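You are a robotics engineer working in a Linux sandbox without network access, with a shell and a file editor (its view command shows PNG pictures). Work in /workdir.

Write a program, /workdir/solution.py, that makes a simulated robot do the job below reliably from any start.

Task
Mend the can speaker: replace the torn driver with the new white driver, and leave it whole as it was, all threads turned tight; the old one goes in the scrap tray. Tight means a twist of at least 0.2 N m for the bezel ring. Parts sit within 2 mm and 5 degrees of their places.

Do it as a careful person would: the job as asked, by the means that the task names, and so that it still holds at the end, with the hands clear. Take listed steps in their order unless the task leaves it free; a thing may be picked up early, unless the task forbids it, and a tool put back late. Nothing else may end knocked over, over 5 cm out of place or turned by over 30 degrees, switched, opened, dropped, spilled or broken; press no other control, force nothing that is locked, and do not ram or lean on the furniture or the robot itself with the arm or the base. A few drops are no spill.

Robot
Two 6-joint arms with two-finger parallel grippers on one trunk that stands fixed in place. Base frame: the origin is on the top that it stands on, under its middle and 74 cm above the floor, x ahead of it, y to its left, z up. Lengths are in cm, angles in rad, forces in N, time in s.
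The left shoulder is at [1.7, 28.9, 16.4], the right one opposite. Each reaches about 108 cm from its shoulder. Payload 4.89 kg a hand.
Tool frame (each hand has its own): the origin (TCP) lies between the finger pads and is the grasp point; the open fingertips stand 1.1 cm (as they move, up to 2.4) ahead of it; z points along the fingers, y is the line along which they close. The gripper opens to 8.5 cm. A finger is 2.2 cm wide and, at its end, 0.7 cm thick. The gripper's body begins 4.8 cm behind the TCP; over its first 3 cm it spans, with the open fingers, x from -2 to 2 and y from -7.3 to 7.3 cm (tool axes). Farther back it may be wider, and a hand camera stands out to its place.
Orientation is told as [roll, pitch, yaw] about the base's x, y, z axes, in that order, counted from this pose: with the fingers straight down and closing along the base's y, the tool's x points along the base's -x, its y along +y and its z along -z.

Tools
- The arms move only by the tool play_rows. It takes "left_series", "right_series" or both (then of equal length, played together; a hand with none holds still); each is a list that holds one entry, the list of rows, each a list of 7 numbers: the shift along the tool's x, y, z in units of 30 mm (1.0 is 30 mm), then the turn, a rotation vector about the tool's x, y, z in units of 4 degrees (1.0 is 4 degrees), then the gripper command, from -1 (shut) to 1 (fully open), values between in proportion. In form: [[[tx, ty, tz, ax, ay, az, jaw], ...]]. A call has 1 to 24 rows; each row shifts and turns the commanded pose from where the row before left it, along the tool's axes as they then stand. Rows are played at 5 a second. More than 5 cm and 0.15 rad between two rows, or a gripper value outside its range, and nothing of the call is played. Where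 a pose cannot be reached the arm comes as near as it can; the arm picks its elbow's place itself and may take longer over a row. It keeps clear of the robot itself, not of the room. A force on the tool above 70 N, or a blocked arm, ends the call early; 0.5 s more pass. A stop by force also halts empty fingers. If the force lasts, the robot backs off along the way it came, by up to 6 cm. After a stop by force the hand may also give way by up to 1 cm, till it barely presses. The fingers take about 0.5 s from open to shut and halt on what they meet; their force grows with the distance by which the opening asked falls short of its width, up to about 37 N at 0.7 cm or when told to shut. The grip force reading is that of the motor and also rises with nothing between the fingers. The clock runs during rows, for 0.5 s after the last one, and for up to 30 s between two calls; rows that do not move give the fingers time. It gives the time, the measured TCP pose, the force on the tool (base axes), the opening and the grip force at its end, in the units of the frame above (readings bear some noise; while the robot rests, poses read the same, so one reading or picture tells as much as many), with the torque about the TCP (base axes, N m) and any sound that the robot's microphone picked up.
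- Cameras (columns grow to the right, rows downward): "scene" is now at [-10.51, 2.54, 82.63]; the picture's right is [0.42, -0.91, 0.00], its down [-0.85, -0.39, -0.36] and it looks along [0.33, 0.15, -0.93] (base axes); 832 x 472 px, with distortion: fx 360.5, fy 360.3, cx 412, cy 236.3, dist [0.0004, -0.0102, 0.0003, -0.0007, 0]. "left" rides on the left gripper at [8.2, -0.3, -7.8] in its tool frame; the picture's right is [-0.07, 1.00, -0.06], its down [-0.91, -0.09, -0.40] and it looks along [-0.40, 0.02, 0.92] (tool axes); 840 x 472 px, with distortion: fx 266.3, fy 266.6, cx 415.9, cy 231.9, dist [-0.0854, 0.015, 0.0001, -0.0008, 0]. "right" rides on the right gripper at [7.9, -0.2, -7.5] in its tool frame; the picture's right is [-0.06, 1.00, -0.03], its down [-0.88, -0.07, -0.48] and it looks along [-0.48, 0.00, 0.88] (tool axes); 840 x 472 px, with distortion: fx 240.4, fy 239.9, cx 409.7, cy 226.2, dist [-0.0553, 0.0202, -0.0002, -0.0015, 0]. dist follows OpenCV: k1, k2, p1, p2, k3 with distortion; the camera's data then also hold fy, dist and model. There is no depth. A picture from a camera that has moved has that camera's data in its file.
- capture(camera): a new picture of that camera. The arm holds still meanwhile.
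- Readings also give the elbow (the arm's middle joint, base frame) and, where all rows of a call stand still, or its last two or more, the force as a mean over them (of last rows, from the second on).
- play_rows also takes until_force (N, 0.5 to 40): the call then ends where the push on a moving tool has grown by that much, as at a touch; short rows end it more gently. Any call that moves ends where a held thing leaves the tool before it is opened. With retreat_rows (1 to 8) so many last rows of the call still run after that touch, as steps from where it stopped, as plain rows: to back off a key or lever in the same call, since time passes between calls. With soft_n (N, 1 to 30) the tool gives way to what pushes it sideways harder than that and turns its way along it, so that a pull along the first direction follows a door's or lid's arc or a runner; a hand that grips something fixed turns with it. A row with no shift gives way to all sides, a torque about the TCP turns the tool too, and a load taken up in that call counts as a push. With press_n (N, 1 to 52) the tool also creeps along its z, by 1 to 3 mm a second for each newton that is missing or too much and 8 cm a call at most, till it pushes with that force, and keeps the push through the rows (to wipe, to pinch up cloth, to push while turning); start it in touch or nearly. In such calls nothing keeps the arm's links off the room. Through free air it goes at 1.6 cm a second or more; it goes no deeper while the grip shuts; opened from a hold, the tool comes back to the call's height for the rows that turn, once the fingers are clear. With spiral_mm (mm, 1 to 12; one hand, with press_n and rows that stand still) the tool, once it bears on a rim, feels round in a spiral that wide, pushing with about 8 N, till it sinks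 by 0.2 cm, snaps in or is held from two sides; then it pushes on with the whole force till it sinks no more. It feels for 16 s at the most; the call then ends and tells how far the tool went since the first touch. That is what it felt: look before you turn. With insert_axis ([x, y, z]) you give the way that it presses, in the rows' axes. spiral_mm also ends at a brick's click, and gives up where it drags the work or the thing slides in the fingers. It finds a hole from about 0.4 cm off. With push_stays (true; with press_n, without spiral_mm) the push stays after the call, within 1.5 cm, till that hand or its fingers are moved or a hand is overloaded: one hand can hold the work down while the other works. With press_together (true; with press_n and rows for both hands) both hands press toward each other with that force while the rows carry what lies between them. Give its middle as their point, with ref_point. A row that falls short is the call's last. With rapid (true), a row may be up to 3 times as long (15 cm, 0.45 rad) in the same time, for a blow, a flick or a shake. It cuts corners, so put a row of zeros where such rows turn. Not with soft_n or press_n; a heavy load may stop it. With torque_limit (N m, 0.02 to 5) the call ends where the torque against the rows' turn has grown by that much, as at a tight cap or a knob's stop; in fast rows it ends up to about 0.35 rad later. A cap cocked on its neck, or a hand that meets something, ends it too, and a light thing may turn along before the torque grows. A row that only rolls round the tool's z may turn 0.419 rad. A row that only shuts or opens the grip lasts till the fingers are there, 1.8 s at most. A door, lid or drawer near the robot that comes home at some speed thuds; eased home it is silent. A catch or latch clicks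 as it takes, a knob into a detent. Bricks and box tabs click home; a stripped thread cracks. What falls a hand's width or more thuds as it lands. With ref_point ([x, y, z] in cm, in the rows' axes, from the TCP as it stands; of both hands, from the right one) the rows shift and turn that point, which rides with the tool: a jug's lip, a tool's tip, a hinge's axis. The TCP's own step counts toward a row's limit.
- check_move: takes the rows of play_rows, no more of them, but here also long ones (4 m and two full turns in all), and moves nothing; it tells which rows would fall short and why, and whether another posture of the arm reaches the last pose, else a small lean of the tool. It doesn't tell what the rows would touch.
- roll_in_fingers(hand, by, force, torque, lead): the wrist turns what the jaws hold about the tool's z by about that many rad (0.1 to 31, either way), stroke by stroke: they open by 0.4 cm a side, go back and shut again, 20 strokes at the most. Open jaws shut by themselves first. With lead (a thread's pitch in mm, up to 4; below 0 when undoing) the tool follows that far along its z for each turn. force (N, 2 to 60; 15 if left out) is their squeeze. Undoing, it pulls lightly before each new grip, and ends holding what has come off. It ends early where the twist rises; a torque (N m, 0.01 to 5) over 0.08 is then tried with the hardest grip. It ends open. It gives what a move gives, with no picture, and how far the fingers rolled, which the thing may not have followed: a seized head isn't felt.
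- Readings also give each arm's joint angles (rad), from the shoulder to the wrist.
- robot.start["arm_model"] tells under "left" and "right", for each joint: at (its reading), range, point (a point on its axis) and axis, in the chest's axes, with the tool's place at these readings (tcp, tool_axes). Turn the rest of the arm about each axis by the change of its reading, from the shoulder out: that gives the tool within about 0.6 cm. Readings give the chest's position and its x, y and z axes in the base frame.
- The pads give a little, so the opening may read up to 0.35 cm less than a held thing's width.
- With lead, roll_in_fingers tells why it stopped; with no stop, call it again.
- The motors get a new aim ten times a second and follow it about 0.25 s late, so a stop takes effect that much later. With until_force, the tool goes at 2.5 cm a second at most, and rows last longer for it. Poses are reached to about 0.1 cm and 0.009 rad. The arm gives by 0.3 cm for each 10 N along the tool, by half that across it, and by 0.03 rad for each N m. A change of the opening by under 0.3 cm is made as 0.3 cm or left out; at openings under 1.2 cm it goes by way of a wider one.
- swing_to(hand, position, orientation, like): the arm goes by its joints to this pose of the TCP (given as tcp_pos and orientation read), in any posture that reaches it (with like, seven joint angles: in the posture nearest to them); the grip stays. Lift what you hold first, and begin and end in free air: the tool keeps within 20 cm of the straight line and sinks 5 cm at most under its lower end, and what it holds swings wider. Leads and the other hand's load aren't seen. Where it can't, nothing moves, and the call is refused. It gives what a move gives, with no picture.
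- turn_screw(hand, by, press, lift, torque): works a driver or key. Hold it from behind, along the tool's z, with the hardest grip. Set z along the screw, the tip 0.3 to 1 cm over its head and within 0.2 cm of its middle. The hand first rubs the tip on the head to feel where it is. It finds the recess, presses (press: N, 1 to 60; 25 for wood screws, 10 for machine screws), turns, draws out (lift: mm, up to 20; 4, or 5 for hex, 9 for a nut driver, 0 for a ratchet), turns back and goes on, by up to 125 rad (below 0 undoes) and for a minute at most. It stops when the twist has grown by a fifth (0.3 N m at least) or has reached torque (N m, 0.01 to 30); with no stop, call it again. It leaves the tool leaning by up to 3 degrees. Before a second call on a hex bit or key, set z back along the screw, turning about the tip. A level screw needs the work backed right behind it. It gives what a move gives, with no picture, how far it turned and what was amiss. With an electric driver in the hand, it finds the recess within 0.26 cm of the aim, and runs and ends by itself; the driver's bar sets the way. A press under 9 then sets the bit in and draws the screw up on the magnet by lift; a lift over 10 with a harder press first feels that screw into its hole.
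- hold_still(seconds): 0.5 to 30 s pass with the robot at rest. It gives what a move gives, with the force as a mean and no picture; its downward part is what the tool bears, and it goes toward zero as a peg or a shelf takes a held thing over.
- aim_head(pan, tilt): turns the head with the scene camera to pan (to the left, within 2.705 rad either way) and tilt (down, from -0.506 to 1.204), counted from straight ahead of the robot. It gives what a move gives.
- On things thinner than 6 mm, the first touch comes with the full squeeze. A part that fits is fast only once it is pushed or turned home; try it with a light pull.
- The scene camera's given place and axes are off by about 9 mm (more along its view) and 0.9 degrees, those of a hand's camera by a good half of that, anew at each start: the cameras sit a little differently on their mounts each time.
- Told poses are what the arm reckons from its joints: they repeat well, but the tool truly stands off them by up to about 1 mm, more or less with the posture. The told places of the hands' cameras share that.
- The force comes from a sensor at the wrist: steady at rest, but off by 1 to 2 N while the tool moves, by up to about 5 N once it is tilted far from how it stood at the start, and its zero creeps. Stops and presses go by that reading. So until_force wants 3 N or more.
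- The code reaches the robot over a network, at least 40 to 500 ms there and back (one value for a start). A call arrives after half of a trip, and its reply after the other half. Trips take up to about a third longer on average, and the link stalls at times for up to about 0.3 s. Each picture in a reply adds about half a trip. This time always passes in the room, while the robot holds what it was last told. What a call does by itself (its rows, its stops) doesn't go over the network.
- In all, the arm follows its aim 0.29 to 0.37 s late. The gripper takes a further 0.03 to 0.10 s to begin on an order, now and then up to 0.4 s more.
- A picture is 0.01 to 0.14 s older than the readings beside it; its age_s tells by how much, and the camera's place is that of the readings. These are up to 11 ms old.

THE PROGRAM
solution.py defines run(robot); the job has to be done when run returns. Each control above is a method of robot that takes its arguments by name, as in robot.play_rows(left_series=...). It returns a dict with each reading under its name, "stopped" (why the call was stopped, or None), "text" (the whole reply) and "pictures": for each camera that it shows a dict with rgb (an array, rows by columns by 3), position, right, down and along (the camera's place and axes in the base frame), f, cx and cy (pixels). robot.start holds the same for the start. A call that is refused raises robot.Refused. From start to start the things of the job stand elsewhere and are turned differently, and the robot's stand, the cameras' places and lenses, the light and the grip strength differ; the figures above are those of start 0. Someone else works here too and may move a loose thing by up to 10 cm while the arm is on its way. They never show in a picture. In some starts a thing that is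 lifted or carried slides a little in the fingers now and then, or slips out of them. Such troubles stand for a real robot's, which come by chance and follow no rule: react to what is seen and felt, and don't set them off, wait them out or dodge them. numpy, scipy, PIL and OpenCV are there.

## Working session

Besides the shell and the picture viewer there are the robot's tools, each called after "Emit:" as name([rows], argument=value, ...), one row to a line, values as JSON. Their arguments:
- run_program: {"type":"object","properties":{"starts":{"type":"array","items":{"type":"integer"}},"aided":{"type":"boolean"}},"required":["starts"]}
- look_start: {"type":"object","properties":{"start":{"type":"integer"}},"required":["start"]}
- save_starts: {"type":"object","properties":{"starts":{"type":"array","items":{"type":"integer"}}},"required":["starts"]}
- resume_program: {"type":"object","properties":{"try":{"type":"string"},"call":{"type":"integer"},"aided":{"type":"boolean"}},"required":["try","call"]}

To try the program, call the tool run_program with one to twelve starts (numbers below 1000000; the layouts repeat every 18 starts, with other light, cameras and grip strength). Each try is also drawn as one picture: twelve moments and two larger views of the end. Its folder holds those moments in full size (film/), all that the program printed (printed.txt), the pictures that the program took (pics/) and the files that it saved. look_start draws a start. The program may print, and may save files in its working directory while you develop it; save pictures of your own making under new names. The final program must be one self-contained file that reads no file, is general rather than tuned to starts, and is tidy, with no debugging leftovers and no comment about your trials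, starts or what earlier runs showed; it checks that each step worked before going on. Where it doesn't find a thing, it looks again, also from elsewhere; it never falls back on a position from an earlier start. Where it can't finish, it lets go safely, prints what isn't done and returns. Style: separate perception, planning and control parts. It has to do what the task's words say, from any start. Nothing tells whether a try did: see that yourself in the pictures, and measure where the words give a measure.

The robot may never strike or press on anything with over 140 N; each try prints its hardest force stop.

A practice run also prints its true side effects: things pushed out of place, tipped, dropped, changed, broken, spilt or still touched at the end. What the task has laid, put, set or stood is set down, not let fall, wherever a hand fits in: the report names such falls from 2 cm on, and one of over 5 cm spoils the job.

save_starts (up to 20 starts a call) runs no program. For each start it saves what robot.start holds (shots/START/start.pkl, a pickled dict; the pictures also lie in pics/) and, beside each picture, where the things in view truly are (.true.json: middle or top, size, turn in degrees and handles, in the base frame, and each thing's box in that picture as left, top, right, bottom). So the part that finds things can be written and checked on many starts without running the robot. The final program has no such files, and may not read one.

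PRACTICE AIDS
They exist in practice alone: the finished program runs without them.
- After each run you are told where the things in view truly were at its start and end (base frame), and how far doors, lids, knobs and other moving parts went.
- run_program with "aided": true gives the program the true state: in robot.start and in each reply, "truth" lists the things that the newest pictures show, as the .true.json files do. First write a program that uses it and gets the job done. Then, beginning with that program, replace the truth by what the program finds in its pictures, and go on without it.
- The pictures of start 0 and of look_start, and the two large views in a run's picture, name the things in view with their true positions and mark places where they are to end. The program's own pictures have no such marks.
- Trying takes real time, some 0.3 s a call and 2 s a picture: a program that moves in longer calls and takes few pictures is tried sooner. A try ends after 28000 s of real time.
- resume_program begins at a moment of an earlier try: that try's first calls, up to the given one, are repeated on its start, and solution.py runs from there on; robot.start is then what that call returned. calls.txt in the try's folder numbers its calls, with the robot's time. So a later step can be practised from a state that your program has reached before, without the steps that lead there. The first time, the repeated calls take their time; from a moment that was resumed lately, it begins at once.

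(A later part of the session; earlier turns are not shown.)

```bash
cd /workdir && cat src/4_plan.py src/4b_grasp.py
```

```text
# ======================================================================================
# Planning
# ======================================================================================

ROOM = Box(np.array([9.0, 0.0, 50.0]), np.array([41.0, 56.0, 100.0]))
REST = {side: mirrored(side, (30, 16, 36, 0, 0.5)) for side in SIDES}
REST_PAN = joint_angles("left", REST["left"][None])[0, 0]
LEFT_ASIDES = ((7, 5, 60, -1.2, 0), (24, 42, 70, 1.8, 0.3))
LEFT_OUTLOOKS = ((24, 4, 30, -0.6, 0.4), (30, 26, 31, 0.3, 0.4), (36, 12, 34, 0, 0))
OUTLOOKS = [(side, mirrored(side, pose)) for pose in LEFT_OUTLOOKS for side in SIDES]
TRAVEL_GAP, GRASP_GAP = 1.5, 0.55
YAWS = np.arange(-180, 180, 5) * DEG
TILTS = np.array([0, 12, -12, 24, -24, 35, 50]) * DEG
HOLDING_TILTS = np.array([68, 63, 58]) * DEG
TURNING_TILT, MOST_TILT_ON_CAN = -20 * DEG, 14 * DEG


@dataclass
class Space:
    """What one hand has to keep clear of."""
    side: str
    table: float
    solids: list
    other: Hand
    snags: list

    def gaps(self, poses, hand):
        """Clearance of the arm from each obstacle (columns) at each pose (rows)."""
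        poses = np.atleast_2d(poses)
        joints = joint_angles(self.side, poses)
        valid = np.all((joints > JOINT_RANGE[:, 0]) & (joints < JOINT_RANGE[:, 1]), axis=1)
        valid &= self.can_swing_to(joints[:, 0])
        result = np.full((len(poses), len(self.solids) + len(MAST) + 5), -np.inf)
        others, other_radii = arm_balls(OTHER[self.side], self.other.pose[None], self.other.balls())
        other_radii[:len(BALL_MARGINS)] += BALL_MARGINS
        for rows in np.array_split(np.flatnonzero(valid), 1 + len(poses) // 200):
            if len(rows) == 0:
                continue
            centres, radii = arm_balls(self.side, poses[rows], hand.balls())
            columns = [solid.distance(centres) for solid in (*self.solids, *MAST)]
            columns += [-ROOM.distance(centres), ball_distance(centres, others, other_radii)]
            columns = [column - radii for column in columns]
            moving = slice(LINK_BALLS[0], None)
            columns.append(centres[:, :, 2] - radii - self.table)
            columns = [column[:, moving].min(axis=1) for column in columns]
            result[rows] = np.stack([*columns, self_gap(centres, radii), self.snag_gap(poses[rows])], axis=1)
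        return result

    def can_swing_to(self, pans):
        """Whether the upper arm's root meets no narrow pass between rest and each angle of the first joint."""
        roots = (SHOULDER + 15 * np.cross(heading(-np.linspace(REST_PAN, pans, 8)), UP)) * MIRROR[self.side]
        gaps = np.min([solid.distance(roots) for solid in (*self.solids, *MAST)], axis=0) - LINK_RADII[2] - 1.0
        return gaps.min(axis=0) >= np.minimum(gaps[[0, -1]].min(axis=0), TRAVEL_GAP)

    def snag_gap(self, poses):
        gap = np.full(len(poses), 100.0)
        for snag in self.snags:
            if snag.side == self.side:
                gap = np.minimum(gap, pose_distance(unwound(self.side, poses), snag.pose) - 3.5)
        return gap

    def gap(self, poses, hand):
        return self.gaps(poses, hand).min(axis=1)

    def least_gap(self, stages, hand):
        """The least clearance over the stages of each of many motions; blocked ones are not followed up."""
        least = np.full(len(stages[0]), np.inf)
        for poses in stages:
            clear = least > GRASP_GAP
            if clear.any():
                least[clear] = np.minimum(least[clear], self.gap(poses[clear], hand))
        return least


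def ball_distance(points, centres, radii):
    """Distance of points (pose, point, xyz) from the nearest of the balls (pose, ball, xyz)."""
    squared = dot(points, points)[:, :, None] + dot(centres, centres)[:, None, :]
    squared = squared - 2 * points @ centres.transpose(0, 2, 1)
    return (np.sqrt(np.maximum(squared, 0)) - radii).min(axis=2)


def self_gap(centres, radii):
    """Clearance of wrist and hand from their own arm, beyond the margins that the robot itself keeps."""
    link = np.r_[LINK_OF_BALL, np.full(len(radii) - len(LINK_OF_BALL), len(LINK_BALLS))]
    hand = link == len(LINK_BALLS)
    padded = radii + np.r_[BALL_MARGINS, np.zeros(hand.sum())]
    pairs = ((link >= 5, link <= 2, radii), (hand, np.isin(link, (1, 2, 4)), padded))
    return np.min([(ball_distance(centres[:, far], centres[:, near], sizes[near]) - radii[far]).min(axis=1)
                   for far, near, sizes in pairs], axis=0)


def pose_distance(a, b):
    return np.linalg.norm((np.asarray(a) - b) * [1, 1, 1, 14, 24], axis=-1)


class Router:
    """Finds a clear way of straight legs between two poses of one hand."""

    def __init__(self, space, hand, goal):
        self.space, self.hand = space, hand
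        self.start, self.goal = unwound(space.side, np.array([hand.pose, goal]))
        self.needed = np.minimum(space.gaps([self.start, self.goal], hand).min(axis=0) - 0.1, TRAVEL_GAP)

    def is_clear(self, a, b):
        poses = np.linspace(a, b, 2 + int(pose_distance(a, b) / 0.8))
        jumps = np.abs(np.diff(joint_angles(self.space.side, poses), axis=0))
        return bool(np.all(jumps < 0.2)) and all(np.all(self.space.gaps(some, self.hand) > self.needed)
                                                 for some in (poses[::6], poses))

    def simple_ways(self):
        yield [self.start, self.goal]
        for rise in (0, 2, 4, 7, 11, 16, 22):
            above = np.array([self.start, self.goal])
            above[:, 2] = above[:, 2].max() + rise
            yield [self.start, *above, self.goal]

    def simple_way(self):
        return next((way for way in self.simple_ways() if all(map(self.is_clear, way, way[1:]))), None)

    def searched_way(self):
        """Grows random trees from both ends until they meet."""
        random = np.random.default_rng(0)
        yaws = (self.start[3], self.goal[3])
        low, high = [2, -35, 8, min(yaws) - 1.5, -0.5], [42, 35, 45, max(yaws) + 1.5, 1.0]
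        trees = [[[self.start]], [[self.goal]]]
        for turn in range(2500):
            aim, reached = random.uniform(low, high), []
            for tree, stride in ((trees[turn % 2], random.uniform(3, 20)), (trees[1 - turn % 2], np.inf)):
                branch = min(tree, key=lambda way: pose_distance(way[-1], aim))
                aim = branch[-1] + (aim - branch[-1]) * min(1, stride / pose_distance(branch[-1], aim))
                if not self.is_clear(branch[-1], aim):
                    break
                tree.append(branch + [aim])
                reached.append(aim)
            if len(reached) == 2:
                return trees[0][-1] + trees[1][-1][-2::-1]
        raise Failure(f"there is no clear way for the {self.space.side} hand")

    def shortened(self, way):
        result, here = [way[0]], 0
        while here < len(way) - 1:
            here = next((to for to in range(len(way) - 1, here + 1, -1) if self.is_clear(way[here], way[to])), here + 1)
            result.append(way[here])
        return result

    def way(self):
        if not np.all(np.isfinite(self.needed)):
            raise Failure(f"a pose is out of the {self.space.side} arm's reach")
        return self.simple_way() or self.shortened(self.searched_way())


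def plan_aside(world, side):
    """Where a hand can wait to leave more room to the other than it does at rest."""
    space = Space(side, world.table, world.solids(), Hand(REST[OTHER[side]]), [])
    for pose in (mirrored(side, pose) for pose in LEFT_ASIDES):
        if space.gap(np.linspace(REST[side], pose, 12), Hand(pose)).min() > 1.0:
            return pose
    return REST[side]


def grasp_poses(part, place, yaws, tilt):
    """Poses in which the pads lie on the part and the fingertips stay above what is under it."""
    scale = place[4]
    room = (part.grip_height - part.tip_height) * scale - 1.1 * abs(np.sin(tilt))
    ahead = fingertip_reach(2 * part.radius * scale) - np.clip(room / np.cos(tilt), 0.35, 1.1)
    poses = np.stack(np.broadcast_arrays(*place[:3] + part.grip_height * scale * UP, yaws, tilt), axis=-1)
    return shifted(poses, -ahead * tool_axes(poses)[..., 2])


def approach(part, poses):
    """The way in to a grasp: a pose to look from, one just clear of the part, and the grasp."""
    near = shifted(poses, part.headroom * UP)
    return [shifted(near, 2.2 * UP + 2.5 * heading(poses[..., 3])), near, poses]


def clear_opening(part, scale):
    return 2 * part.radius * scale + 1.3


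def load_balls(shape, place, pose):
    """Balls in the tool frame that cover a round thing held in the given pose."""
    ring = (shape.radius * place[4] - 0.7) * heading(np.arange(8) * np.pi / 4)
    points = np.vstack([ring + height * UP for height in (0.7, shape.height * place[4] - 0.7)])
    return np.c_[(place[:3] + points - pose[:3]) @ tool_axes(pose), np.full(len(points), 0.9)]


def grasp_costs(world, side, idle, part, place, tilt):
    """How cramped the grasp is at each of YAWS, with the other hand in the idle pose; inf if blocked."""
    spared = [world.support(place), CAN if part is CAN_FOOT else part]
    space = Space(side, world.table - 0.6, world.solids(without=spared), Hand(idle), world.snags)
    hand = Hand(REST[side], clear_opening(part, world.scale))
    lookout, near, grasp = approach(part, grasp_poses(part, place, YAWS, tilt))
    gaps = space.least_gap([grasp, lookout, near, (near + grasp) / 2], hand)
    return np.where(gaps > GRASP_GAP, 1 / np.clip(gaps, GRASP_GAP, 2.5), np.inf)


@dataclass
class Carry:
    """How one hand takes a part and where it leaves it, while the other waits in the idle pose."""
    side: str
    idle: np.ndarray
    tilt: float
    target: np.ndarray
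    cost: float
    yaw_from: float = 0.0
    yaw_to: float = 0.0


def with_best_yaws(carry, world, part, held):
    """The carry with its best pair of yaws; the can has to arrive turned as the target is."""
    source = held.place if held else world.place(part)
    wound_from, wound_to = (unwound(carry.side, grasp_poses(part, place, YAWS, carry.tilt))[:, 3]
                            for place in (source, carry.target))
    if held:
        wound_from, cost_from = held.pose[3:4], np.zeros(1)
    else:
        cost_from = 0.15 * np.abs(wound_from) + grasp_costs(world, carry.side, carry.idle, part, source, carry.tilt)
    turn = wound_to - wound_from[:, None]
    costs = cost_from[:, None] + grasp_costs(world, carry.side, carry.idle, part, carry.target, carry.tilt)
    costs += 0.3 * np.abs(turn)
    if part is CAN:
        costs[np.abs(source[3] + turn - carry.target[3]) > 11 * DEG] = np.inf
    i, j = np.unravel_index(np.argmin(costs), costs.shape)
    return replace(carry, yaw_from=wound_from[i], yaw_to=wound_to[j], cost=carry.cost + costs[i, j])


def plan_carry(world, part, targets, held=None, tilts=TILTS):
    """The easiest way to bring the part to one of the targets, which come in order of preference."""
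    most_tilt = MOST_TILT_ON_CAN if part in world.stack else part.most_tilt
    sides, tilts = ([held.side], held.pose[4:]) if held else (SIDES, tilts[np.abs(tilts) < most_tilt])
    aside = {side: plan_aside(world, side) for side in SIDES}
    options = [Carry(side, idle[OTHER[side]], tilt, target, 0.05 * rank + 4 * abs(tilt) + 0.7 * (idle is aside))
               for rank, target in enumerate(targets) for side in sides for tilt in tilts for idle in (REST, aside)]
    best, least = None, np.inf
    for option in sorted(options, key=lambda carry: carry.cost):
        if option.cost + 1.0 < least:
            carry = with_best_yaws(option, world, part, held)
            if carry.cost < least:
                best, least = carry, carry.cost
    return best


def free_spots(world, part, near, gap):
    """Places on the bare table or well inside the board where the part can stand, nearest first."""
    points = np.array([17.0, 0.0, world.table + 0.3]) + lattice([16, 28, 0], np.array([2.0, 2.0, 1.0]))
    radius = part.radius * world.scale
    free = points[:, 0] + radius + 2.5 < world.front_edge[0] + world.front_edge[1] * points[:, 1]
    for solid in (*MAST, *world.solids(without=(part, BOARD))):
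        free &= solid.distance(points) > radius + gap
    if BOARD in world.places:
        board = BOARD.solid(world.places[BOARD])
        beyond = replace(board, half=board.half + 20 * UP).distance(points)
        free &= (beyond if part is CAN else np.abs(beyond)) > radius + 0.8
    order = np.argsort(distance(points[free], near))
    return [world.standing(point) for point in points[free][order]]


def tray_spots(world):
    tray = world.places[TRAY]
    return [world.standing(tray[:3] + along * heading(tray[3])) for along in (0, -1.2, 1.2, -2.4, 2.4)]


@dataclass
class Vise:
    """One hand holds the can from the side while the other turns the ring between two yaws."""
    holder: str
    tilt: float
    yaw: float
    low: float
    high: float
    cost: float


def longest_run(flags):
    """First and last index of the longest run of true flags."""
    bounds = np.flatnonzero(np.diff(np.r_[False, flags, False])).reshape(-1, 2)
    first, end = max(bounds, key=lambda run: run[1] - run[0], default=(0, 1))
    return [first, end - 1]


def plan_vise(world):
    options = []
    for holder in SIDES:
        for tilt in HOLDING_TILTS:
            costs = grasp_costs(world, holder, REST[OTHER[holder]], CAN_FOOT, world.place(CAN), tilt)
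            for yaw, cost in zip(YAWS[np.isfinite(costs)], costs[np.isfinite(costs)]):
                hold = Hand(grasp_poses(CAN_FOOT, world.place(CAN), yaw, tilt), 2 * CAN.radius * world.scale)
                space = Space(OTHER[holder], world.table, world.solids(without=(CAN,)), hold, world.snags)
                poses = grasp_poses(RING, world.seat(RING), yaw + np.arange(-45, 46, 5) * DEG, TURNING_TILT)
                hand = Hand(poses[0], clear_opening(RING, world.scale))
                gaps = space.least_gap([poses, approach(RING, poses)[1]], hand)
                low, high = poses[longest_run(gaps > GRASP_GAP), 3]
                if high - low > 39 * DEG:
                    options.append(Vise(holder, tilt, yaw, low, high, cost + 2 / (high - low)))
    return min(options, key=lambda vise: vise.cost, default=None)


def plan_feeling(world):
    """How a hand comes straight down on the can."""
    seat = world.seat(GRILLE)
    return plan_carry(world.moved(GRILLE, seat), GRILLE, [seat], tilts=np.zeros(1))


def work_cost(world):
    """How cramped the work on the can is where it stands."""
    vise = plan_vise(world)
    if vise is None or plan_feeling(world) is None:
        return np.inf
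    carry = plan_carry(replace(world, stack=[TORN_DRIVER]), TORN_DRIVER, tray_spots(world))
    return vise.cost + (0.2 * carry.cost if carry else 0.7)


def plan_work_spot(world):
    """The carry that brings the can to a spot with more room for both hands, if that is worth it."""
    here = world.place(CAN)
    best, least = None, work_cost(world)
    for spot in free_spots(world, CAN, here, 1.5):
        spot[3] = here[3]
        trouble = 0.5 + 0.07 * distance(spot, here)
        if trouble + 2.2 > least:
            break
        cost = trouble + work_cost(world.moved(CAN, spot))
        carry = cost < least and plan_carry(world, CAN, [spot])
        if carry:
            best, least = carry, cost
    return best


def plan_viewpoints(space, hand, point, count):
    """Poses that show a point to the hand's camera in ways as unlike as there is room for."""
    turns = np.array([[*point, yaw, tilt] for yaw in np.arange(-75, 76, 15) * DEG for tilt in (-0.3, 0.2, 0.7)])
    spots = np.array([[1.5, 0, 5], [5, -6, 6], [5, 6, 6], [9, 0, 5], [1, 0, 13]])
    poses = np.vstack([shifted(turns, -tool_axes(turns) @ spot) for spot in spots])
    traits = np.c_[poses[:, 3:], np.repeat(spots, len(turns), axis=0) / 9]
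    novelty = np.where(space.gap(poses, hand) > 2.2, np.inf, 0.0)
    chosen = []
    while len(chosen) < count and novelty.any():
        best = np.argmax(novelty)
        novelty[best] = 0.0
        if Router(space, hand, poses[best]).simple_way():
            chosen.append(unwound(space.side, poses[[best]])[0])
            novelty = np.minimum(novelty, np.linalg.norm(traits - traits[best], axis=1))
    return sorted(chosen, key=lambda pose: pose[3])


@dataclass
class Grip:
    """A part in a hand, given by the hand's pose and the part's place at one moment."""
    side: str
    part: Round
    pose: np.ndarray
    place: np.ndarray

    def place_at(self, pose):
        foot = pose[:3] + tool_axes(pose) @ tool_axes(self.pose).T @ (self.place[:3] - self.pose[:3])
        return np.r_[foot, self.place[3] + pose[3] - self.pose[3], self.place[4]]

    def pose_for(self, target, yaw):
        pose = np.array([0, 0, 0, yaw, self.pose[4]])
        return shifted(pose, target[:3] - self.place_at(pose)[:3])
```

```bash
cd /workdir && cat src/5_control.py src/6_skills.py
```

```text
# ======================================================================================
# Control
# ======================================================================================

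FLUSH, SLID, CAN_LIFT, RING_PULL = 0.13, 0.22, 1.7, 1.5
SEAT_SEARCH = ((0, 0), (0, 0), (0.14, 0), (-0.14, 0), (0, 0.14), (0, -0.14))


class Rig:
    """The robot's motions, touch and cameras."""

    def __init__(self, robot):
        self.robot = robot
        self.readings = dict(robot.start)
        self.asked_opening = {side: min(self.opening(side), FULL_OPENING) for side in SIDES}

    def frame(self, side):
        turn = Rotation.from_euler("xyz", self.readings[f"{side}_orientation"]).as_matrix()
        return np.array(self.readings[f"{side}_tcp_pos"], float), turn @ FINGERS_DOWN

    def pose(self, side):
        point, axes = self.frame(side)
        pose = np.r_[point, np.arctan2(-axes[0, 1], axes[1, 1]), np.arctan2(axes[2, 0], -axes[2, 2])]
        return unwound(side, pose[None])[0]

    def opening(self, side):
        return float(self.readings[f"{side}_gripper_width"])

    def is_squeezing(self, side):
        return self.opening(side) > self.asked_opening[side] + 1.5

    def jaw(self, side):
        return 2 * self.asked_opening[side] / FULL_OPENING - 1

    def force(self, side):
        return np.array(self.readings[f"{side}_force"], float)

    def twist(self, side):
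        return float(self.readings[f"{side}_moment"][2])

    def picture(self, camera):
        return self.robot.capture(camera=camera)["pictures"][camera]

    def aim_head(self, pan, tilt):
        self.readings.update(self.robot.aim_head(pan=pan, tilt=tilt))

    def play(self, side, rows, **limits):
        """Plays the rows; tells why they were stopped, or None."""
        for some in np.array_split(np.array(rows), (len(rows) + 23) // 24):
            try:
                reply = self.robot.play_rows(**{f"{side}_series": [some.tolist()]}, **limits)
            except self.robot.Refused as refusal:
                raise Failure(f"a move was refused ({refusal})") from refusal
            self.readings.update(reply)
            if reply["stopped"]:
                return reply["stopped"]
        return None

    def rows_through(self, side, poses, start=None):
        """One row for each pose, counted from the start pose or else from where the hand is."""
        point, axes = self.frame(side) if start is None else (start[:3], tool_axes(start))
        rows = []
        for pose, next_axes in zip(poses, tool_axes(poses)):
            turn = Rotation.from_matrix(axes.T @ next_axes).as_rotvec()
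            parts = 1 + int(np.linalg.norm(turn) / 0.145)
            rows += parts * [[*(pose[:3] - point) @ axes / (3 * parts), *turn / (4 * DEG * parts), self.jaw(side)]]
            point, axes = pose[:3], next_axes
        return rows

    def follow(self, side, way, step=3.0, **limits):
        """Goes along straight legs, by the given step a row, and pauses at their corners."""
        poses = []
        for a, b in zip(way, way[1:]):
            count = int(max(np.linalg.norm(b[:3] - a[:3]) / step, np.linalg.norm(b[3:] - a[3:]) / 0.13)) + 1
            poses += poses[-1:] + list(np.linspace(a, b, count + 1)[1:])
        return self.play(side, self.rows_through(side, poses), **limits)

    def move(self, side, way, step=3.0, **limits):
        """Goes from where the hand is through the given poses, and has to arrive."""
        way = unwound(side, np.array([self.pose(side), *way]))
        stopped = self.follow(side, way, step, **limits)
        if stopped or pose_distance(self.pose(side), way[-1]) > 1.5:
            raise Blocked(side, self.pose(side), stopped or "it fell short")

    def settle(self, side, pose):
        for _ in range(3):
            if np.linalg.norm(self.pose(side)[:3] - pose[:3]) > 0.04:
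                self.move(side, [pose])

    def rise(self, side, height, step=1.0):
        self.move(side, [shifted(self.pose(side), height * UP)], step)

    def touch(self, side, depth):
        """Sinks gently until the hand bears on something; tells its height there, or -inf."""
        start = self.pose(side)
        if not self.follow(side, [start, shifted(start, -depth * UP)], 0.18, until_force=3.5):
            return -np.inf
        self.rise(side, -0.2)
        return self.pose(side)[2]

    def grip(self, side, opening):
        """Drives the jaws toward the opening; tells the opening that they reach."""
        if abs(opening - self.asked_opening[side]) > 0.15:
            self.asked_opening[side] = opening
            self.play(side, [[0, 0, 0, 0, 0, 0, self.jaw(side)]])
        return self.opening(side)


class Worker:
    """Looks at, takes and puts the things, and keeps the model of them up to date."""

    def __init__(self, robot):
        self.rig, self.world = Rig(robot), World()
        self.mounts = {}
        self.last_seen = {}
        self.held = None

    # ----- getting about -----

    def hand(self, side):
        hand = Hand(self.rig.pose(side), self.rig.opening(side))
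        if self.held and self.held.side == side:
            hand.load = load_balls(self.world.shape(self.held.part), self.held.place, self.held.pose)
        return hand

    def space(self, side):
        return Space(side, self.world.table, self.world.solids(), self.hand(OTHER[side]), self.world.snags)

    def go(self, side, goal, space=None):
        if pose_distance(self.rig.pose(side), goal) > 1.0:
            way = Router(space or self.space(side), self.hand(side), goal).way()
            self.rig.move(side, way[1:], 2.0 if self.held else 4.0)

    def leave_start(self):
        """Brings both hands to rest, high above whatever may stand on the table."""
        self.rig.aim_head(0.0, 1.2)
        for side in SIDES:
            self.rig.rise(side, max(38 - self.rig.pose(side)[2], 0), 3.0)
        for side in sorted(SIDES, key=lambda side: -self.space(side).gap(REST[side], self.hand(side))[0]):
            self.go(side, REST[side], replace(self.space(side), table=30.0))

    def rest(self, first):
        for side in (first, OTHER[first]):
            self.go(side, REST[side])
            self.rig.grip(side, FULL_OPENING)

    def back_off(self, side):
        """Opens the fingers from what they squeeze and lifts them straight up, as far as there is room."""
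        if self.rig.is_squeezing(side):
            self.rig.grip(side, min(self.rig.opening(side) + 1.3, FULL_OPENING))
        hand = self.hand(side)
        poses = shifted(hand.pose, np.outer(np.arange(0, 9, 0.5), UP))
        gaps = replace(self.space(side), solids=self.world.solids(without=LOOSE_THINGS)).gap(poses, hand)
        clear = np.logical_and.accumulate((gaps > min(gaps[0] - 0.1, 1)) & (poses[:, 2] < self.world.table + 12))
        if clear.any():
            self.rig.move(side, poses[clear][-1:], 1.5)

    def withdraw(self):
        """Brings both hands to rest from wherever they are, the one that works from above first."""
        def lateness(side):
            pose = self.rig.pose(side)
            return pose[2] > 30, pose[4]

        for side in sorted(SIDES, key=lateness):
            self.back_off(side)
            self.go(side, REST[side])
            self.rig.grip(side, FULL_OPENING)

    # ----- looking and feeling -----

    def view(self, camera):
        return View(self.rig.picture(camera), self.mounts.get(camera, np.zeros(6)))

    def note_places(self, views, things):
        """Finds those of the things that are not where they were; tells which needed ones stay missing."""
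        world = self.world
        gone = [thing for thing in things if not is_in_place(views, world, thing)]
        self.last_seen.update({thing: world.places.pop(thing) for thing in gone if thing in world.places})
        for thing in gone:
            place = find_on_table(views, world, thing, self.last_seen.get(thing))
            if place is None and thing is TORN_DRIVER and TRAY in world.places:
                place = find_in_tray(views, world)
            if place is not None:
                if thing is CAN and thing in self.last_seen:
                    place[3] = self.last_seen[CAN][3]
                world.places[thing] = place
        return [thing for thing in gone if thing not in (*world.places, BOARD, BRASS_DRIVER)]

    def survey(self):
        """Looks over the table from the resting hands, and from elsewhere for what they miss."""
        world, views = self.world, [self.view(side) for side in SIDES]
        missing = self.note_places(views, [thing for thing in LOOSE_THINGS if thing not in world.stack])
        for side, pose in OUTLOOKS:
            if missing and self.space(side).gap(pose, self.hand(side))[0] > TRAVEL_GAP:
                self.go(side, pose)
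                missing = self.note_places([self.view(side)], missing)
                self.go(side, REST[side])
        if missing and missing[-1] in PARTS and self.note_on_can(views, missing[-1]):
            missing = self.note_places(views, missing[:-1])
        if missing:
            self.last_seen.pop(missing[0], None)
            raise Failure(f"the {missing[0].name} is nowhere to be seen")

    def glance(self, side):
        """Updates the places of the loose parts that one resting hand sees."""
        before = dict(self.world.places)
        self.note_places([self.view(side)], [part for part in PARTS if part in before.keys() - self.world.stack])
        self.world.places = {**before, **self.world.places}

    def note_on_can(self, views, part):
        """Tells whether a part that slipped has come to lie on the can."""
        world = self.world
        seat = shifted({**self.last_seen, **world.places}.get(CAN, np.zeros(5)), part.seat * world.scale * UP)
        place = find(views, part, seat, np.zeros(5), CERTAIN)
        if place is not None:
            world.stack.append(part)
            world.places[part] = np.r_[place[:4], world.scale]
        return place is not None

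    def survey_room(self):
        world, views = self.world, [self.view(camera) for camera in ("scene", *SIDES)]
        leaflet = find_leaflet(views[0], views[1:], world.table)
        if leaflet is not None:
            world.places[LEAFLET] = leaflet
        self.survey()
        world.front_edge = find_front_edge(views, world)

    def sight(self, view, thing):
        """Measures from close by where the thing stands."""
        world = self.world
        thing = thing if thing in world.places else CAN
        place = look(view, world.shape(thing), world.places[thing], free_height=thing in world.stack)
        if place is None:
            raise Failure(f"the {thing.name} is not where it was")
        world.places[thing] = place

    def calibrate(self):
        """Finds how the hands' cameras sit on their mounts, and with that the table's height."""
        world = self.world
        top = world.places[CAN][:3] + SPEAKER.height * world.scale * UP
        sightings = {side: [] for side in SIDES}
        for side in SIDES:
            self.go(OTHER[side], plan_aside(world, OTHER[side]))
            for pose in plan_viewpoints(self.space(side), self.hand(side), top, 6):
                self.go(side, pose)
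                seen = sighting(View(self.rig.picture(side)), SPEAKER, world.places[CAN])
                sightings[side] += [seen] if seen else []
            self.rest(side)
        self.mounts, top, scale = solve_mounts(sightings, top, world.scale)
        world.resize(top[2] - SPEAKER.height * scale, scale)
        world.places[CAN][:2] = top[:2]

    def hover_over(self, side, part, yaw, tilt):
        """Looks at the part from close by and stops just above it; tells the pose that grasps it."""
        def way_in():
            return approach(part, grasp_poses(part, self.world.place(part), yaw, tilt))

        self.rig.grip(side, clear_opening(part, self.world.scale))
        self.go(side, way_in()[0])
        self.sight(self.view(side), part)
        _, near, grasp = way_in()
        self.rig.move(side, [near], 1.5)
        return grasp

    def feel_top(self, part, reach):
        """How far above its seat a part on the can stands, as the fingertips feel it."""
        world, rig, side = self.world, self.rig, reach.side
        opening = part.bore * world.scale
        self.go(OTHER[side], reach.idle)
        pose = self.hover_over(side, part, reach.yaw_from, 0.0)
        pose[2] = world.seat(part)[2] + part.height * world.scale + fingertip_reach(opening)
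        rig.move(side, [shifted(pose, 2.5 * UP)], 1.0)
        rig.grip(side, opening)
        height = rig.touch(side, 3.2) - pose[2]
        rig.rise(side, 2.5)
        self.rest(side)
        return height

    # ----- taking and putting -----

    def reach_for(self, side, part, yaw, tilt):
        grasp = self.hover_over(side, part, yaw, tilt)
        self.rig.move(side, [grasp], 0.45, until_force=6.0)
        self.rig.settle(side, grasp)
        self.shut_on(side, part)

    def shut_on(self, side, part):
        if abs(self.rig.grip(side, 0.0) - 2 * part.radius * self.world.scale) > 0.3:
            raise Failure(f"the {side} hand did not get hold of the {part.name}")

    def note_taken(self, side, part, place):
        self.held = Grip(side, part, self.rig.pose(side), place)
        self.world.remove(part)

    def note_loss(self):
        """Forgets the held part if it has slipped out of the fingers; tells whether it has."""
        lost = self.held is not None and not self.rig.is_squeezing(self.held.side)
        if lost:
            self.last_seen[self.held.part] = self.held.place_at(self.rig.pose(self.held.side))
            self.held = None
        return lost

    def take(self, carry, part):
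        self.go(OTHER[carry.side], carry.idle)
        self.reach_for(carry.side, part, carry.yaw_from, carry.tilt)
        self.note_taken(carry.side, part, self.world.place(part))
        self.rig.rise(carry.side, CAN_LIFT if part is CAN else part.headroom)

    def check_grip(self, view):
        """Measures how the held part sits in the fingers."""
        grip, pose = self.held, self.rig.pose(self.held.side)
        expected = grip.place_at(pose)
        place = look(view, grip.part, expected)
        if place is None or distance(place, expected) > SLID:
            raise Failure(f"the {grip.part.name} has slid in the fingers")
        self.held = replace(grip, pose=np.r_[pose[:4], grip.pose[4]], place=place)

    def lower(self, pose):
        """Sets the held part down from above the pose; tells how far above it the part came to rest."""
        side = self.held.side
        clearance = self.rig.pose(side)[2] - pose[2]
        self.rig.settle(side, shifted(pose, clearance * UP))
        height = self.rig.touch(side, clearance + 1.4) - pose[2]
        if not self.rig.is_squeezing(side):
            raise Failure(f"the {self.held.part.name} slipped out of the fingers")
        return height

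    def let_go(self):
        """Opens the fingers and lifts them clear."""
        side, part = self.held.side, self.held.part
        self.held = None
        self.rig.rise(side, 0.1)
        self.rig.grip(side, clear_opening(part, self.world.scale))
        self.rig.rise(side, part.headroom, 1.5)

    def set_down(self, carry):
        """Puts the held part on the table or into the tray."""
        side, part = self.held.side, self.held.part
        self.go(OTHER[side], carry.idle)
        pose = self.held.pose_for(carry.target, carry.yaw_to)
        self.go(side, shifted(pose, (CAN_LIFT if part is CAN else part.headroom) * UP))
        height = self.lower(pose)
        if not -1.2 < height < part.slide:
            pose = self.rig.pose(side)
            self.rig.rise(side, 1.5)
            raise Blocked(side, pose, f"the {part.name} found no firm stand")
        place = self.held.place_at(self.rig.pose(side))
        self.world.places[part] = np.r_[place[:2], carry.target[2], place[3:]]
        self.let_go()

    def seat(self, carry):
        """Puts the held part on the can, trying a little off to the sides if it does not drop in."""
        side, part, world = self.held.side, self.held.part, self.world
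        limit = 0.18 if part is GRILLE else 0.7
        for ahead, aside in SEAT_SEARCH:
            self.go(side, approach(part, self.held.pose_for(world.seat(part), carry.yaw_to))[0])
            view = self.view(side)
            self.check_grip(view)
            self.sight(view, CAN)
            target = shifted(world.seat(part), [ahead, aside] @ heading(carry.yaw_to + np.array([0, np.pi / 2])))
            _, near, pose = approach(part, self.held.pose_for(target, carry.yaw_to))
            self.rig.move(side, [near, shifted(pose, part.height * UP)], 1.0)
            if -0.4 < self.lower(pose) < limit:
                world.stack.append(part)
                self.let_go()
                return
            self.rig.move(side, [near], 1.0)
        raise Failure(f"the {part.name} does not go into its seat")


class RingTurner:
    """Turns the bezel ring stroke by stroke while the other hand holds the can."""

    def __init__(self, worker, vise):
        self.worker, self.rig, self.world, self.vise = worker, worker.rig, worker.world, vise
        self.side = OTHER[vise.holder]
        self.opening = clear_opening(RING, self.world.scale)
        self.idle_force, self.idle_twist = np.zeros(3), 0.0

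    def poses(self, yaws, lift):
        return shifted(grasp_poses(RING, self.world.seat(RING), yaws, TURNING_TILT), np.multiply.outer(lift, UP))

    def arc(self, start, end, lift, step, feed=0.0):
        yaws = np.linspace(start, end, 2 + int(abs(end - start) / step))[1:]
        return self.rig.rows_through(self.side, self.poses(yaws, lift + feed * (yaws - start)))

    def yaw(self):
        return self.vise.yaw + (self.rig.pose(self.side)[3] - self.vise.yaw + np.pi) % (2 * np.pi) - np.pi

    def pull(self):
        return self.idle_force[2] - self.rig.force(self.side)[2]

    def twist(self):
        return self.rig.twist(self.side) - self.idle_twist

    def close_in(self):
        vise, middle = self.vise, (self.vise.low + self.vise.high) / 2
        self.worker.reach_for(vise.holder, CAN_FOOT, vise.yaw, vise.tilt)
        point, axes = self.rig.frame(vise.holder)
        self.world.places[CAN][:2] += axes[:2, 1] * ((point - self.world.places[CAN][:3])[:2] @ axes[:2, 1])
        _, near, grasp = approach(RING, self.poses(middle, 0.0))
        self.rig.grip(self.side, self.opening)
        self.worker.go(self.side, near)
        self.rig.move(self.side, [grasp], 0.45, until_force=6.0)

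    def swing_open(self, yaw, lift):
        self.rig.grip(self.side, self.opening)
        if self.rig.play(self.side, self.arc(self.yaw(), yaw, lift, 8 * DEG)):
            raise Failure("the turning hand met something")

    def regrip(self, yaw, lift):
        self.swing_open(yaw, lift)
        self.idle_force, self.idle_twist = self.rig.force(self.side), self.rig.twist(self.side)
        self.worker.shut_on(self.side, RING)

    def stroke(self, start, end, lift, step, torque):
        """Takes a new grip at the start and turns; tells by how much, and whether the ring resisted."""
        self.regrip(start, lift)
        stopped = self.rig.play(self.side, self.arc(start, end, lift, step, THREAD_LEAD), torque_limit=torque)
        return abs(self.yaw() - start), bool(stopped)

    def comes_off(self):
        """Pulls at the ring; it ends lifted if it follows, and else where it was."""
        start = self.rig.pose(self.side)
        for lift in np.linspace(0, RING_PULL, 6)[1:]:
            self.rig.move(self.side, [shifted(start, lift * UP)])
            if self.pull() > 6.0:
                self.rig.move(self.side, [start])
                return False
        return True

    def unscrew(self):
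        """Ends with the ring in the turning hand and the other hand at rest."""
        turned = 0.0
        while turned < THREAD_TURN or not self.comes_off():
            if turned > 2 * THREAD_TURN:
                raise Failure("the bezel ring does not come off")
            lift = THREAD_LEAD * min(turned, THREAD_TURN)
            turned += max(self.stroke(self.vise.low, self.vise.high, lift, 6 * DEG, 1.5)[0], 0.5)
        self.worker.note_taken(self.side, RING, shifted(self.world.seat(RING), (RING.proud + RING_PULL) * UP))
        self.rig.rise(self.side, RING.headroom - RING_PULL)
        self.rig.grip(self.vise.holder, clear_opening(CAN, self.world.scale))
        self.worker.go(self.vise.holder, REST[self.vise.holder])

    def firm_up(self, lift):
        """Turns on in small steps; tells whether the ring comes to bear well over the twist asked for."""
        if self.yaw() - self.vise.low < 36 * DEG:
            self.regrip(self.vise.high, lift)
        before, after = self.poses(np.array([0, -2 * DEG]), 0.0)
        firm_steps = 0
        for _ in range(18):
            self.rig.play(self.side, self.rig.rows_through(self.side, np.linspace(before, after, 4)[1:], before))
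            firm_steps += self.twist() > 1.5 * TIGHT
            if self.twist() > 2.75 * TIGHT or firm_steps == 7:
                return True
        return False

    def tighten(self):
        """Tells whether the ring got tight."""
        turned, tight = 0.0, False
        while turned < 2 * THREAD_TURN and not tight:
            lift = THREAD_LEAD * max(THREAD_TURN - turned, 0.0)
            angle, resisted = self.stroke(self.vise.high, self.vise.low, lift, 5 * DEG, TIGHT)
            turned += max(angle, 1.0 if resisted else 0.5)
            tight = resisted and self.firm_up(lift)
        self.swing_open((self.vise.low + self.vise.high) / 2, 0.0)
        return tight
```

```bash
cd /workdir && cat src/7_job.py src/dev_log.py src/dev_fault.py
```

```text
# ======================================================================================
# The job
# ======================================================================================

MOST_STEPS = 32


class Repair:
    """Picks each step from how the things stand, so that it can go on after any mishap."""

    def __init__(self, robot):
        self.worker = Worker(robot)
        self.world = self.worker.world
        self.ready = False
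        self.work_spot = None      # where the can was found fit to be worked on
        self.home = None           # where the can has to be put back
        self.feeling = None        # how a hand comes down on the can to feel its top
        self.felt_whole = None     # what it felt before the speaker was opened
        self.tight = False

    def is_seated(self, part):
        return part in self.world.stack and part not in self.world.places

    def is_scrapped(self):
        return TORN_DRIVER in self.world.places and self.world.support(self.world.places[TORN_DRIVER]) is TRAY

    def next_step(self):
        stack = self.world.stack
        if not self.ready:
            return self.get_ready
        if not self.tight and (self.work_spot is None or distance(self.work_spot, self.world.place(CAN)) > 1.5):
            return self.make_room
        if stack != MENDED[:len(stack)] or not all(map(self.is_seated, stack)):
            return self.take_off_ring if self.is_seated(RING) else partial(self.put_aside, stack[-1])
        if not self.is_scrapped():
            return partial(self.put_aside, TORN_DRIVER)
        for part in MENDED:
            if not self.is_seated(part):
                return partial(self.fit, part)
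        if not self.tight:
            return self.tighten_ring
        return None if self.home is None else self.put_can_back

    def undone(self):
        goals = {"the torn driver is not in the tray": self.is_scrapped(),
                 "the white driver is not in the can": self.is_seated(WHITE_DRIVER),
                 "the speaker is not closed tight": self.tight,
                 "the speaker is not back at its place": self.home is None}
        return [complaint for complaint, reached in goals.items() if not reached]

    def planned(self, part, *choices):
        """The carry to the first choice of targets that has one within reach."""
        for targets in choices:
            carry = plan_carry(self.world, part, targets, self.worker.held)
            if carry:
                return carry
        raise Failure(f"there is no room to move the {part.name}")

    def parking_spots(self, part):
        near = self.worker.held.place if part is CAN else self.world.place(CAN)
        return free_spots(self.world, part, near, 2.5)[:25]

    def planned_aside(self, part):
        return self.planned(part, tray_spots(self.world) if part is TORN_DRIVER else [], self.parking_spots(part))

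    def move(self, part, carry):
        if not self.worker.held:
            self.worker.take(carry, part)
        self.worker.set_down(carry)
        self.worker.rest(carry.side)

    def stands_right(self, part, proud=0.0):
        return -2 * FLUSH < self.worker.feel_top(part, self.feeling) - self.felt_whole < proud + FLUSH

    def turner(self):
        vise = plan_vise(self.world)
        if vise is None:
            self.work_spot = None
            raise Failure("there is no room for both hands at the can")
        turner = RingTurner(self.worker, vise)
        turner.close_in()
        return turner

    # ----- steps -----

    def get_ready(self):
        self.worker.leave_start()
        self.worker.survey_room()
        self.worker.calibrate()
        self.world.places = {CAN: self.world.places[CAN]}
        self.worker.survey_room()
        self.ready = True

    def make_room(self):
        carry = plan_work_spot(self.world)
        if carry:
            self.worker.take(carry, CAN)
            if self.home is None:
                self.home = self.worker.held.place
            self.move(CAN, carry)
        self.feeling = plan_feeling(self.world)
        if self.feeling is None:
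            raise Failure("there is no room to work on the can")
        self.work_spot = self.world.place(CAN).copy()

    def take_off_ring(self):
        if self.felt_whole is None:
            self.felt_whole = self.worker.feel_top(GRILLE, self.feeling)
        self.turner().unscrew()
        self.worker.glance(OTHER[self.worker.held.side])
        self.put_aside(RING)

    def put_aside(self, part):
        self.move(part, self.planned_aside(part))

    def fit(self, part):
        seat = self.world.seat(part)
        carry = self.planned(part, [seat], self.parking_spots(part))
        if carry.target is not seat:
            self.move(part, carry)
            return
        self.worker.take(carry, part)
        self.worker.seat(carry)
        self.worker.rest(carry.side)
        if not self.stands_right(part, 1.4 * part.proud):
            self.world.places[part] = self.world.seat(part)
            raise Failure(f"the {part.name} does not stand at its height")

    def tighten_ring(self):
        tight = self.turner().tighten()
        self.worker.withdraw()
        if not (tight and self.stands_right(RING)):
            self.world.places[GRILLE] = self.world.seat(GRILLE)
            raise Failure("the bezel ring did not screw down on the grille")
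        self.tight = True

    def put_can_back(self):
        nearby = [np.r_[spot[:3], self.home[3:]] for spot in free_spots(self.world, CAN, self.home, 1.0)[:8]]
        self.move(CAN, self.planned(CAN, [self.home], nearby))
        self.home = None

    # ----- mishaps -----

    def recover(self, failure):
        """Frees both hands and brings them to rest."""
        worker = self.worker
        if not worker.note_loss():
            self.world.snags = [*self.world.snags, failure] if isinstance(failure, Blocked) else []
        if worker.held:
            self.put_aside(worker.held.part)
        worker.withdraw()

    def give_up(self):
        worker = self.worker
        with suppress(Failure):
            worker.note_loss()
            if worker.held:
                worker.rig.touch(worker.held.side, worker.rig.pose(worker.held.side)[2] - self.world.table)
                worker.let_go()
        with suppress(Failure):
            worker.withdraw()
        print("Not done:", "; ".join(self.undone()) or "the last look at the work")

    def carry_out(self):
        step = self.get_ready
        for _ in range(MOST_STEPS):
            try:
                step()
                if self.ready:
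                    self.worker.survey()
                step = self.next_step()
            except Failure as failure:
                print("Trouble:", failure)
                step = partial(self.recover, failure)
            if step is None:
                print("The speaker is mended.")
                return
        self.give_up()


def run(robot):
    Repair(robot).carry_out()

# ---------------- development logging ----------------
import pickle, traceback, time
np.set_printoptions(precision=2, suppress=True, linewidth=200)
_L = dict(n=0, depth=0, t=0, truth={}, looks=[], caps=[], calls=0, states={})
_f = open('log.txt', 'w')
def log(*a):
    print('%6.1f #%d' % (_L['t'], _L['calls']), ' ' * _L['depth'], *a, file=_f, flush=True)
def _s(x):
    if isinstance(x, (Round, Panel)): return x.name
    if isinstance(x, Carry): return 'Carry(%s%s t%d %d>%d %s)' % (x.side, '*' if x.idle[2] > 50 else '', round(x.tilt / DEG), round(x.yaw_from / DEG), round(x.yaw_to / DEG), x.target[:3])
    if isinstance(x, Vise): return 'Vise(%s t%d y%d %d..%d)' % (x.holder, round(x.tilt / DEG), round(x.yaw / DEG), round(x.low / DEG), round(x.high / DEG))
    if isinstance(x, float): return '%.2f' % x
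    if isinstance(x, (list, tuple)): return '[' + ' '.join(map(_s, x[:3])) + ']'
    if isinstance(x, (str, int, np.ndarray, np.bool_)) or x is None: return str(x)
    return '.'
_TN = {'can': 'can speaker', 'grille': 'domed grille', 'brass driver': 'full-range driver'}
def _foot(t): return np.r_[t['centre'][:2], t['foot_top_z'][0]]
class _Spy:
    def __init__(s, r): s._r = r; s.start = r.start; s.Refused = r.Refused
    def __getattr__(s, name):
        def call(**k):
            r = getattr(s._r, name)(**k)
            _L['calls'] += 1
            if 't' in r: _L['t'] = r['t']; _L['last'] = {a: b for a, b in r.items() if a not in ('pictures', 'truth', 'text')}
            if _L['calls'] > 900: raise RuntimeError('too many calls')
            for a in r:
                if 'out of reach' in a: log('SHORT', a[:5], r[a])
            if r.get('stopped'): log('STOP', r['stopped'][:110])
            for line in r['text'].split('\n'):
                if 'ound' in line and 'round' not in line: log('SOUND', line)
            if name == 'capture':
                _L['n'] += 1; r['pictures'][k['camera']]['n'] = _L['n']
                T = {t['name']: t for t in r.get('truth') or []}
                for n, t in T.items():
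                    o = _L['truth'].get(n)
                    if o and 'centre' in t and (np.linalg.norm(np.subtract(t['centre'], o['centre'])) > 0.15 or abs(t['tilt'] - o['tilt']) > 2):
                        log('   truth', n, t['centre'], 'yaw', t['yaw'], 'tilt', t['tilt'])
                _L['truth'].update(T); _L['caps'].append((k['camera'], dict(_L['truth']), list(T), _L.get('last')))
            return r
        return call
def _wrap(owner, name, extra=None, quiet=False):
    f = owner[name] if isinstance(owner, dict) else getattr(owner, name)
    def g(*a, **k):
        head = name + '(' + ' '.join(x for x in map(_s, a) if x != '.') + ')'
        if not quiet: log(head)
        _L['depth'] += 1
        try: r = f(*a, **k)
        except Failure as e:
            if not getattr(e, 'told', 0): log('FAIL', head, e); e.told = 1
            raise
        finally: _L['depth'] -= 1
        if r is not None or extra or quiet: log(head if quiet else '', '->', _s(r), extra(*a) if extra else '')
        return r
    if isinstance(owner, dict): owner[name] = g
    else: setattr(owner, name, g)
_look = look
def look(view, shape, place, *a, **k):
    r = _look(view, shape, place, *a, **k)
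    t = _L['truth'].get(_TN.get(shape.name, shape.name))
    log('look', shape.name, 'pic', view.lens['n'], 'moved', None if r is None else (r - place)[:3], 'err', (r[:3] - _foot(t)) if t and r is not None else '', 'score %.2f' % view.likeness(shape, (place if r is None else r)[None], .16)[0])
    _L['looks'].append(dict(n=view.lens['n'], name=shape.name, stack=[p.name for p in _L['world'].stack], guess=place.copy(), result=r, eye=view.eye, axes=view.axes))
    return r
def _ft(rig, side): return 'F%s M%s' % (rig.force(side), np.array(rig.readings[side + '_moment']))
for _c in (Worker, RingTurner, Repair):
    for _n, _v in list(vars(_c).items()):
        if callable(_v) and _n[0] != '_' and _n not in 'hand space view poses arc yaw steps parking_spots stroke shut_on turner pull twist next_step is_seated is_scrapped planned_aside regrip swing_open carry_out hover_over note_taken'.split():
            _wrap(_c, _n, quiet=_n in 'go note_places planned lower comes_off'.split())
_wrap(RingTurner, 'stroke', lambda s, *a: _ft(s.rig, s.side) + ' u%s %.2f' % (s.idle_force, s.idle_twist) + ' | ' + _ft(s.rig, s.vise.holder), True)
_wrap(RingTurner, 'pull', None, True)
_wrap(RingTurner, 'twist', lambda s: 'yaw %.1f ' % (s.yaw() / DEG) + _ft(s.rig, s.side) + ' | ' + _ft(s.rig, s.vise.holder), True)
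_wrap(Worker, 'shut_on', lambda s, side, p: 'w %.2f %s %s' % (s.rig.opening(side), s.rig.pose(side), s.rig.force(side)), True)
_wrap(Rig, 'touch', lambda s, side, *a: _ft(s, side), True)
_fot0 = find_on_table
def find_on_table(views, world, thing, near=None):
    r = _fot0(views, world, thing, near); t = _L['truth'].get(_TN.get(thing.name, thing.name))
    if r is not None or thing is not BRASS_DRIVER: log('found', thing.name, 'pic', views[0].lens['n'], r, 'err', (r[:3] - _foot(t)) if t and r is not None else '')
    return r
_sm = solve_mounts
def solve_mounts(*a):
    r = _sm(*a); log('mount', *[(m[:3] / DEG, m[3:]) for m in r[0].values()], r[1], '%.3f' % r[2], _L['truth'].get('bezel ring')); return r
_ri = RingTurner.__init__
def _ri2(s, w, v): log(_s(v)); _ri(s, w, v)
RingTurner.__init__ = _ri2
_wi = Worker.__init__
def _wi2(s, r): _wi(s, r); _L['world'] = s.world
Worker.__init__ = _wi2
MOST_STEPS = 22
_run = run
def run(robot):
    try: _run(_Spy(robot))
    except Exception: log(traceback.format_exc()); print(traceback.format_exc()[-600:])
    finally:
        log('END', [(n, t.get('centre'), t.get('yaw'), t.get('tilt')) for n, t in _L['truth'].items()])
        pickle.dump((_L['looks'], _L['caps']), open('looks.pkl', 'wb'))

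# ---------------- development: topple a driver to practise the recovery ----------------
_take0 = Worker.take
_done = set()
def _take1(s, carry, part):
    _take0(s, carry, part)
    R = np.random.default_rng(int(abs(s.world.table) * 1e6) + len(_done))
    if part in FAULTY(s) and part not in _done:
        _done.add(part)
        spots = free_spots(s.world, part, (s.world.place(CAN) + s.held.place + carry.target) / 3, 3.0)[:12]
        for _ in range(200):
            spot = spots[R.integers(len(spots))]
            pose = np.r_[spot[:3] + 2.9 * UP, R.uniform(-2, 2), carry.tilt + R.choice([-1, 1]) * 58 * DEG]
            pose = shifted(pose, -1.9 * tool_axes(pose)[:, 2])
            if s.space(carry.side).gap([pose, shifted(pose, 4 * UP)], Hand(pose, 6.0)).min() > 0.8: break
        s.go(carry.side, shifted(pose, 3 * UP)); s.rig.move(carry.side, [pose], 1.0)
        s.rig.grip(carry.side, 6.2); s.rig.rise(carry.side, 4.0)
        raise Failure('practice topple of the ' + part.name)
Worker.take = _take1
FAULTY = lambda s: (TORN_DRIVER, WHITE_DRIVER)[int(abs(s.world.table) * 1e6) % 2:]
```

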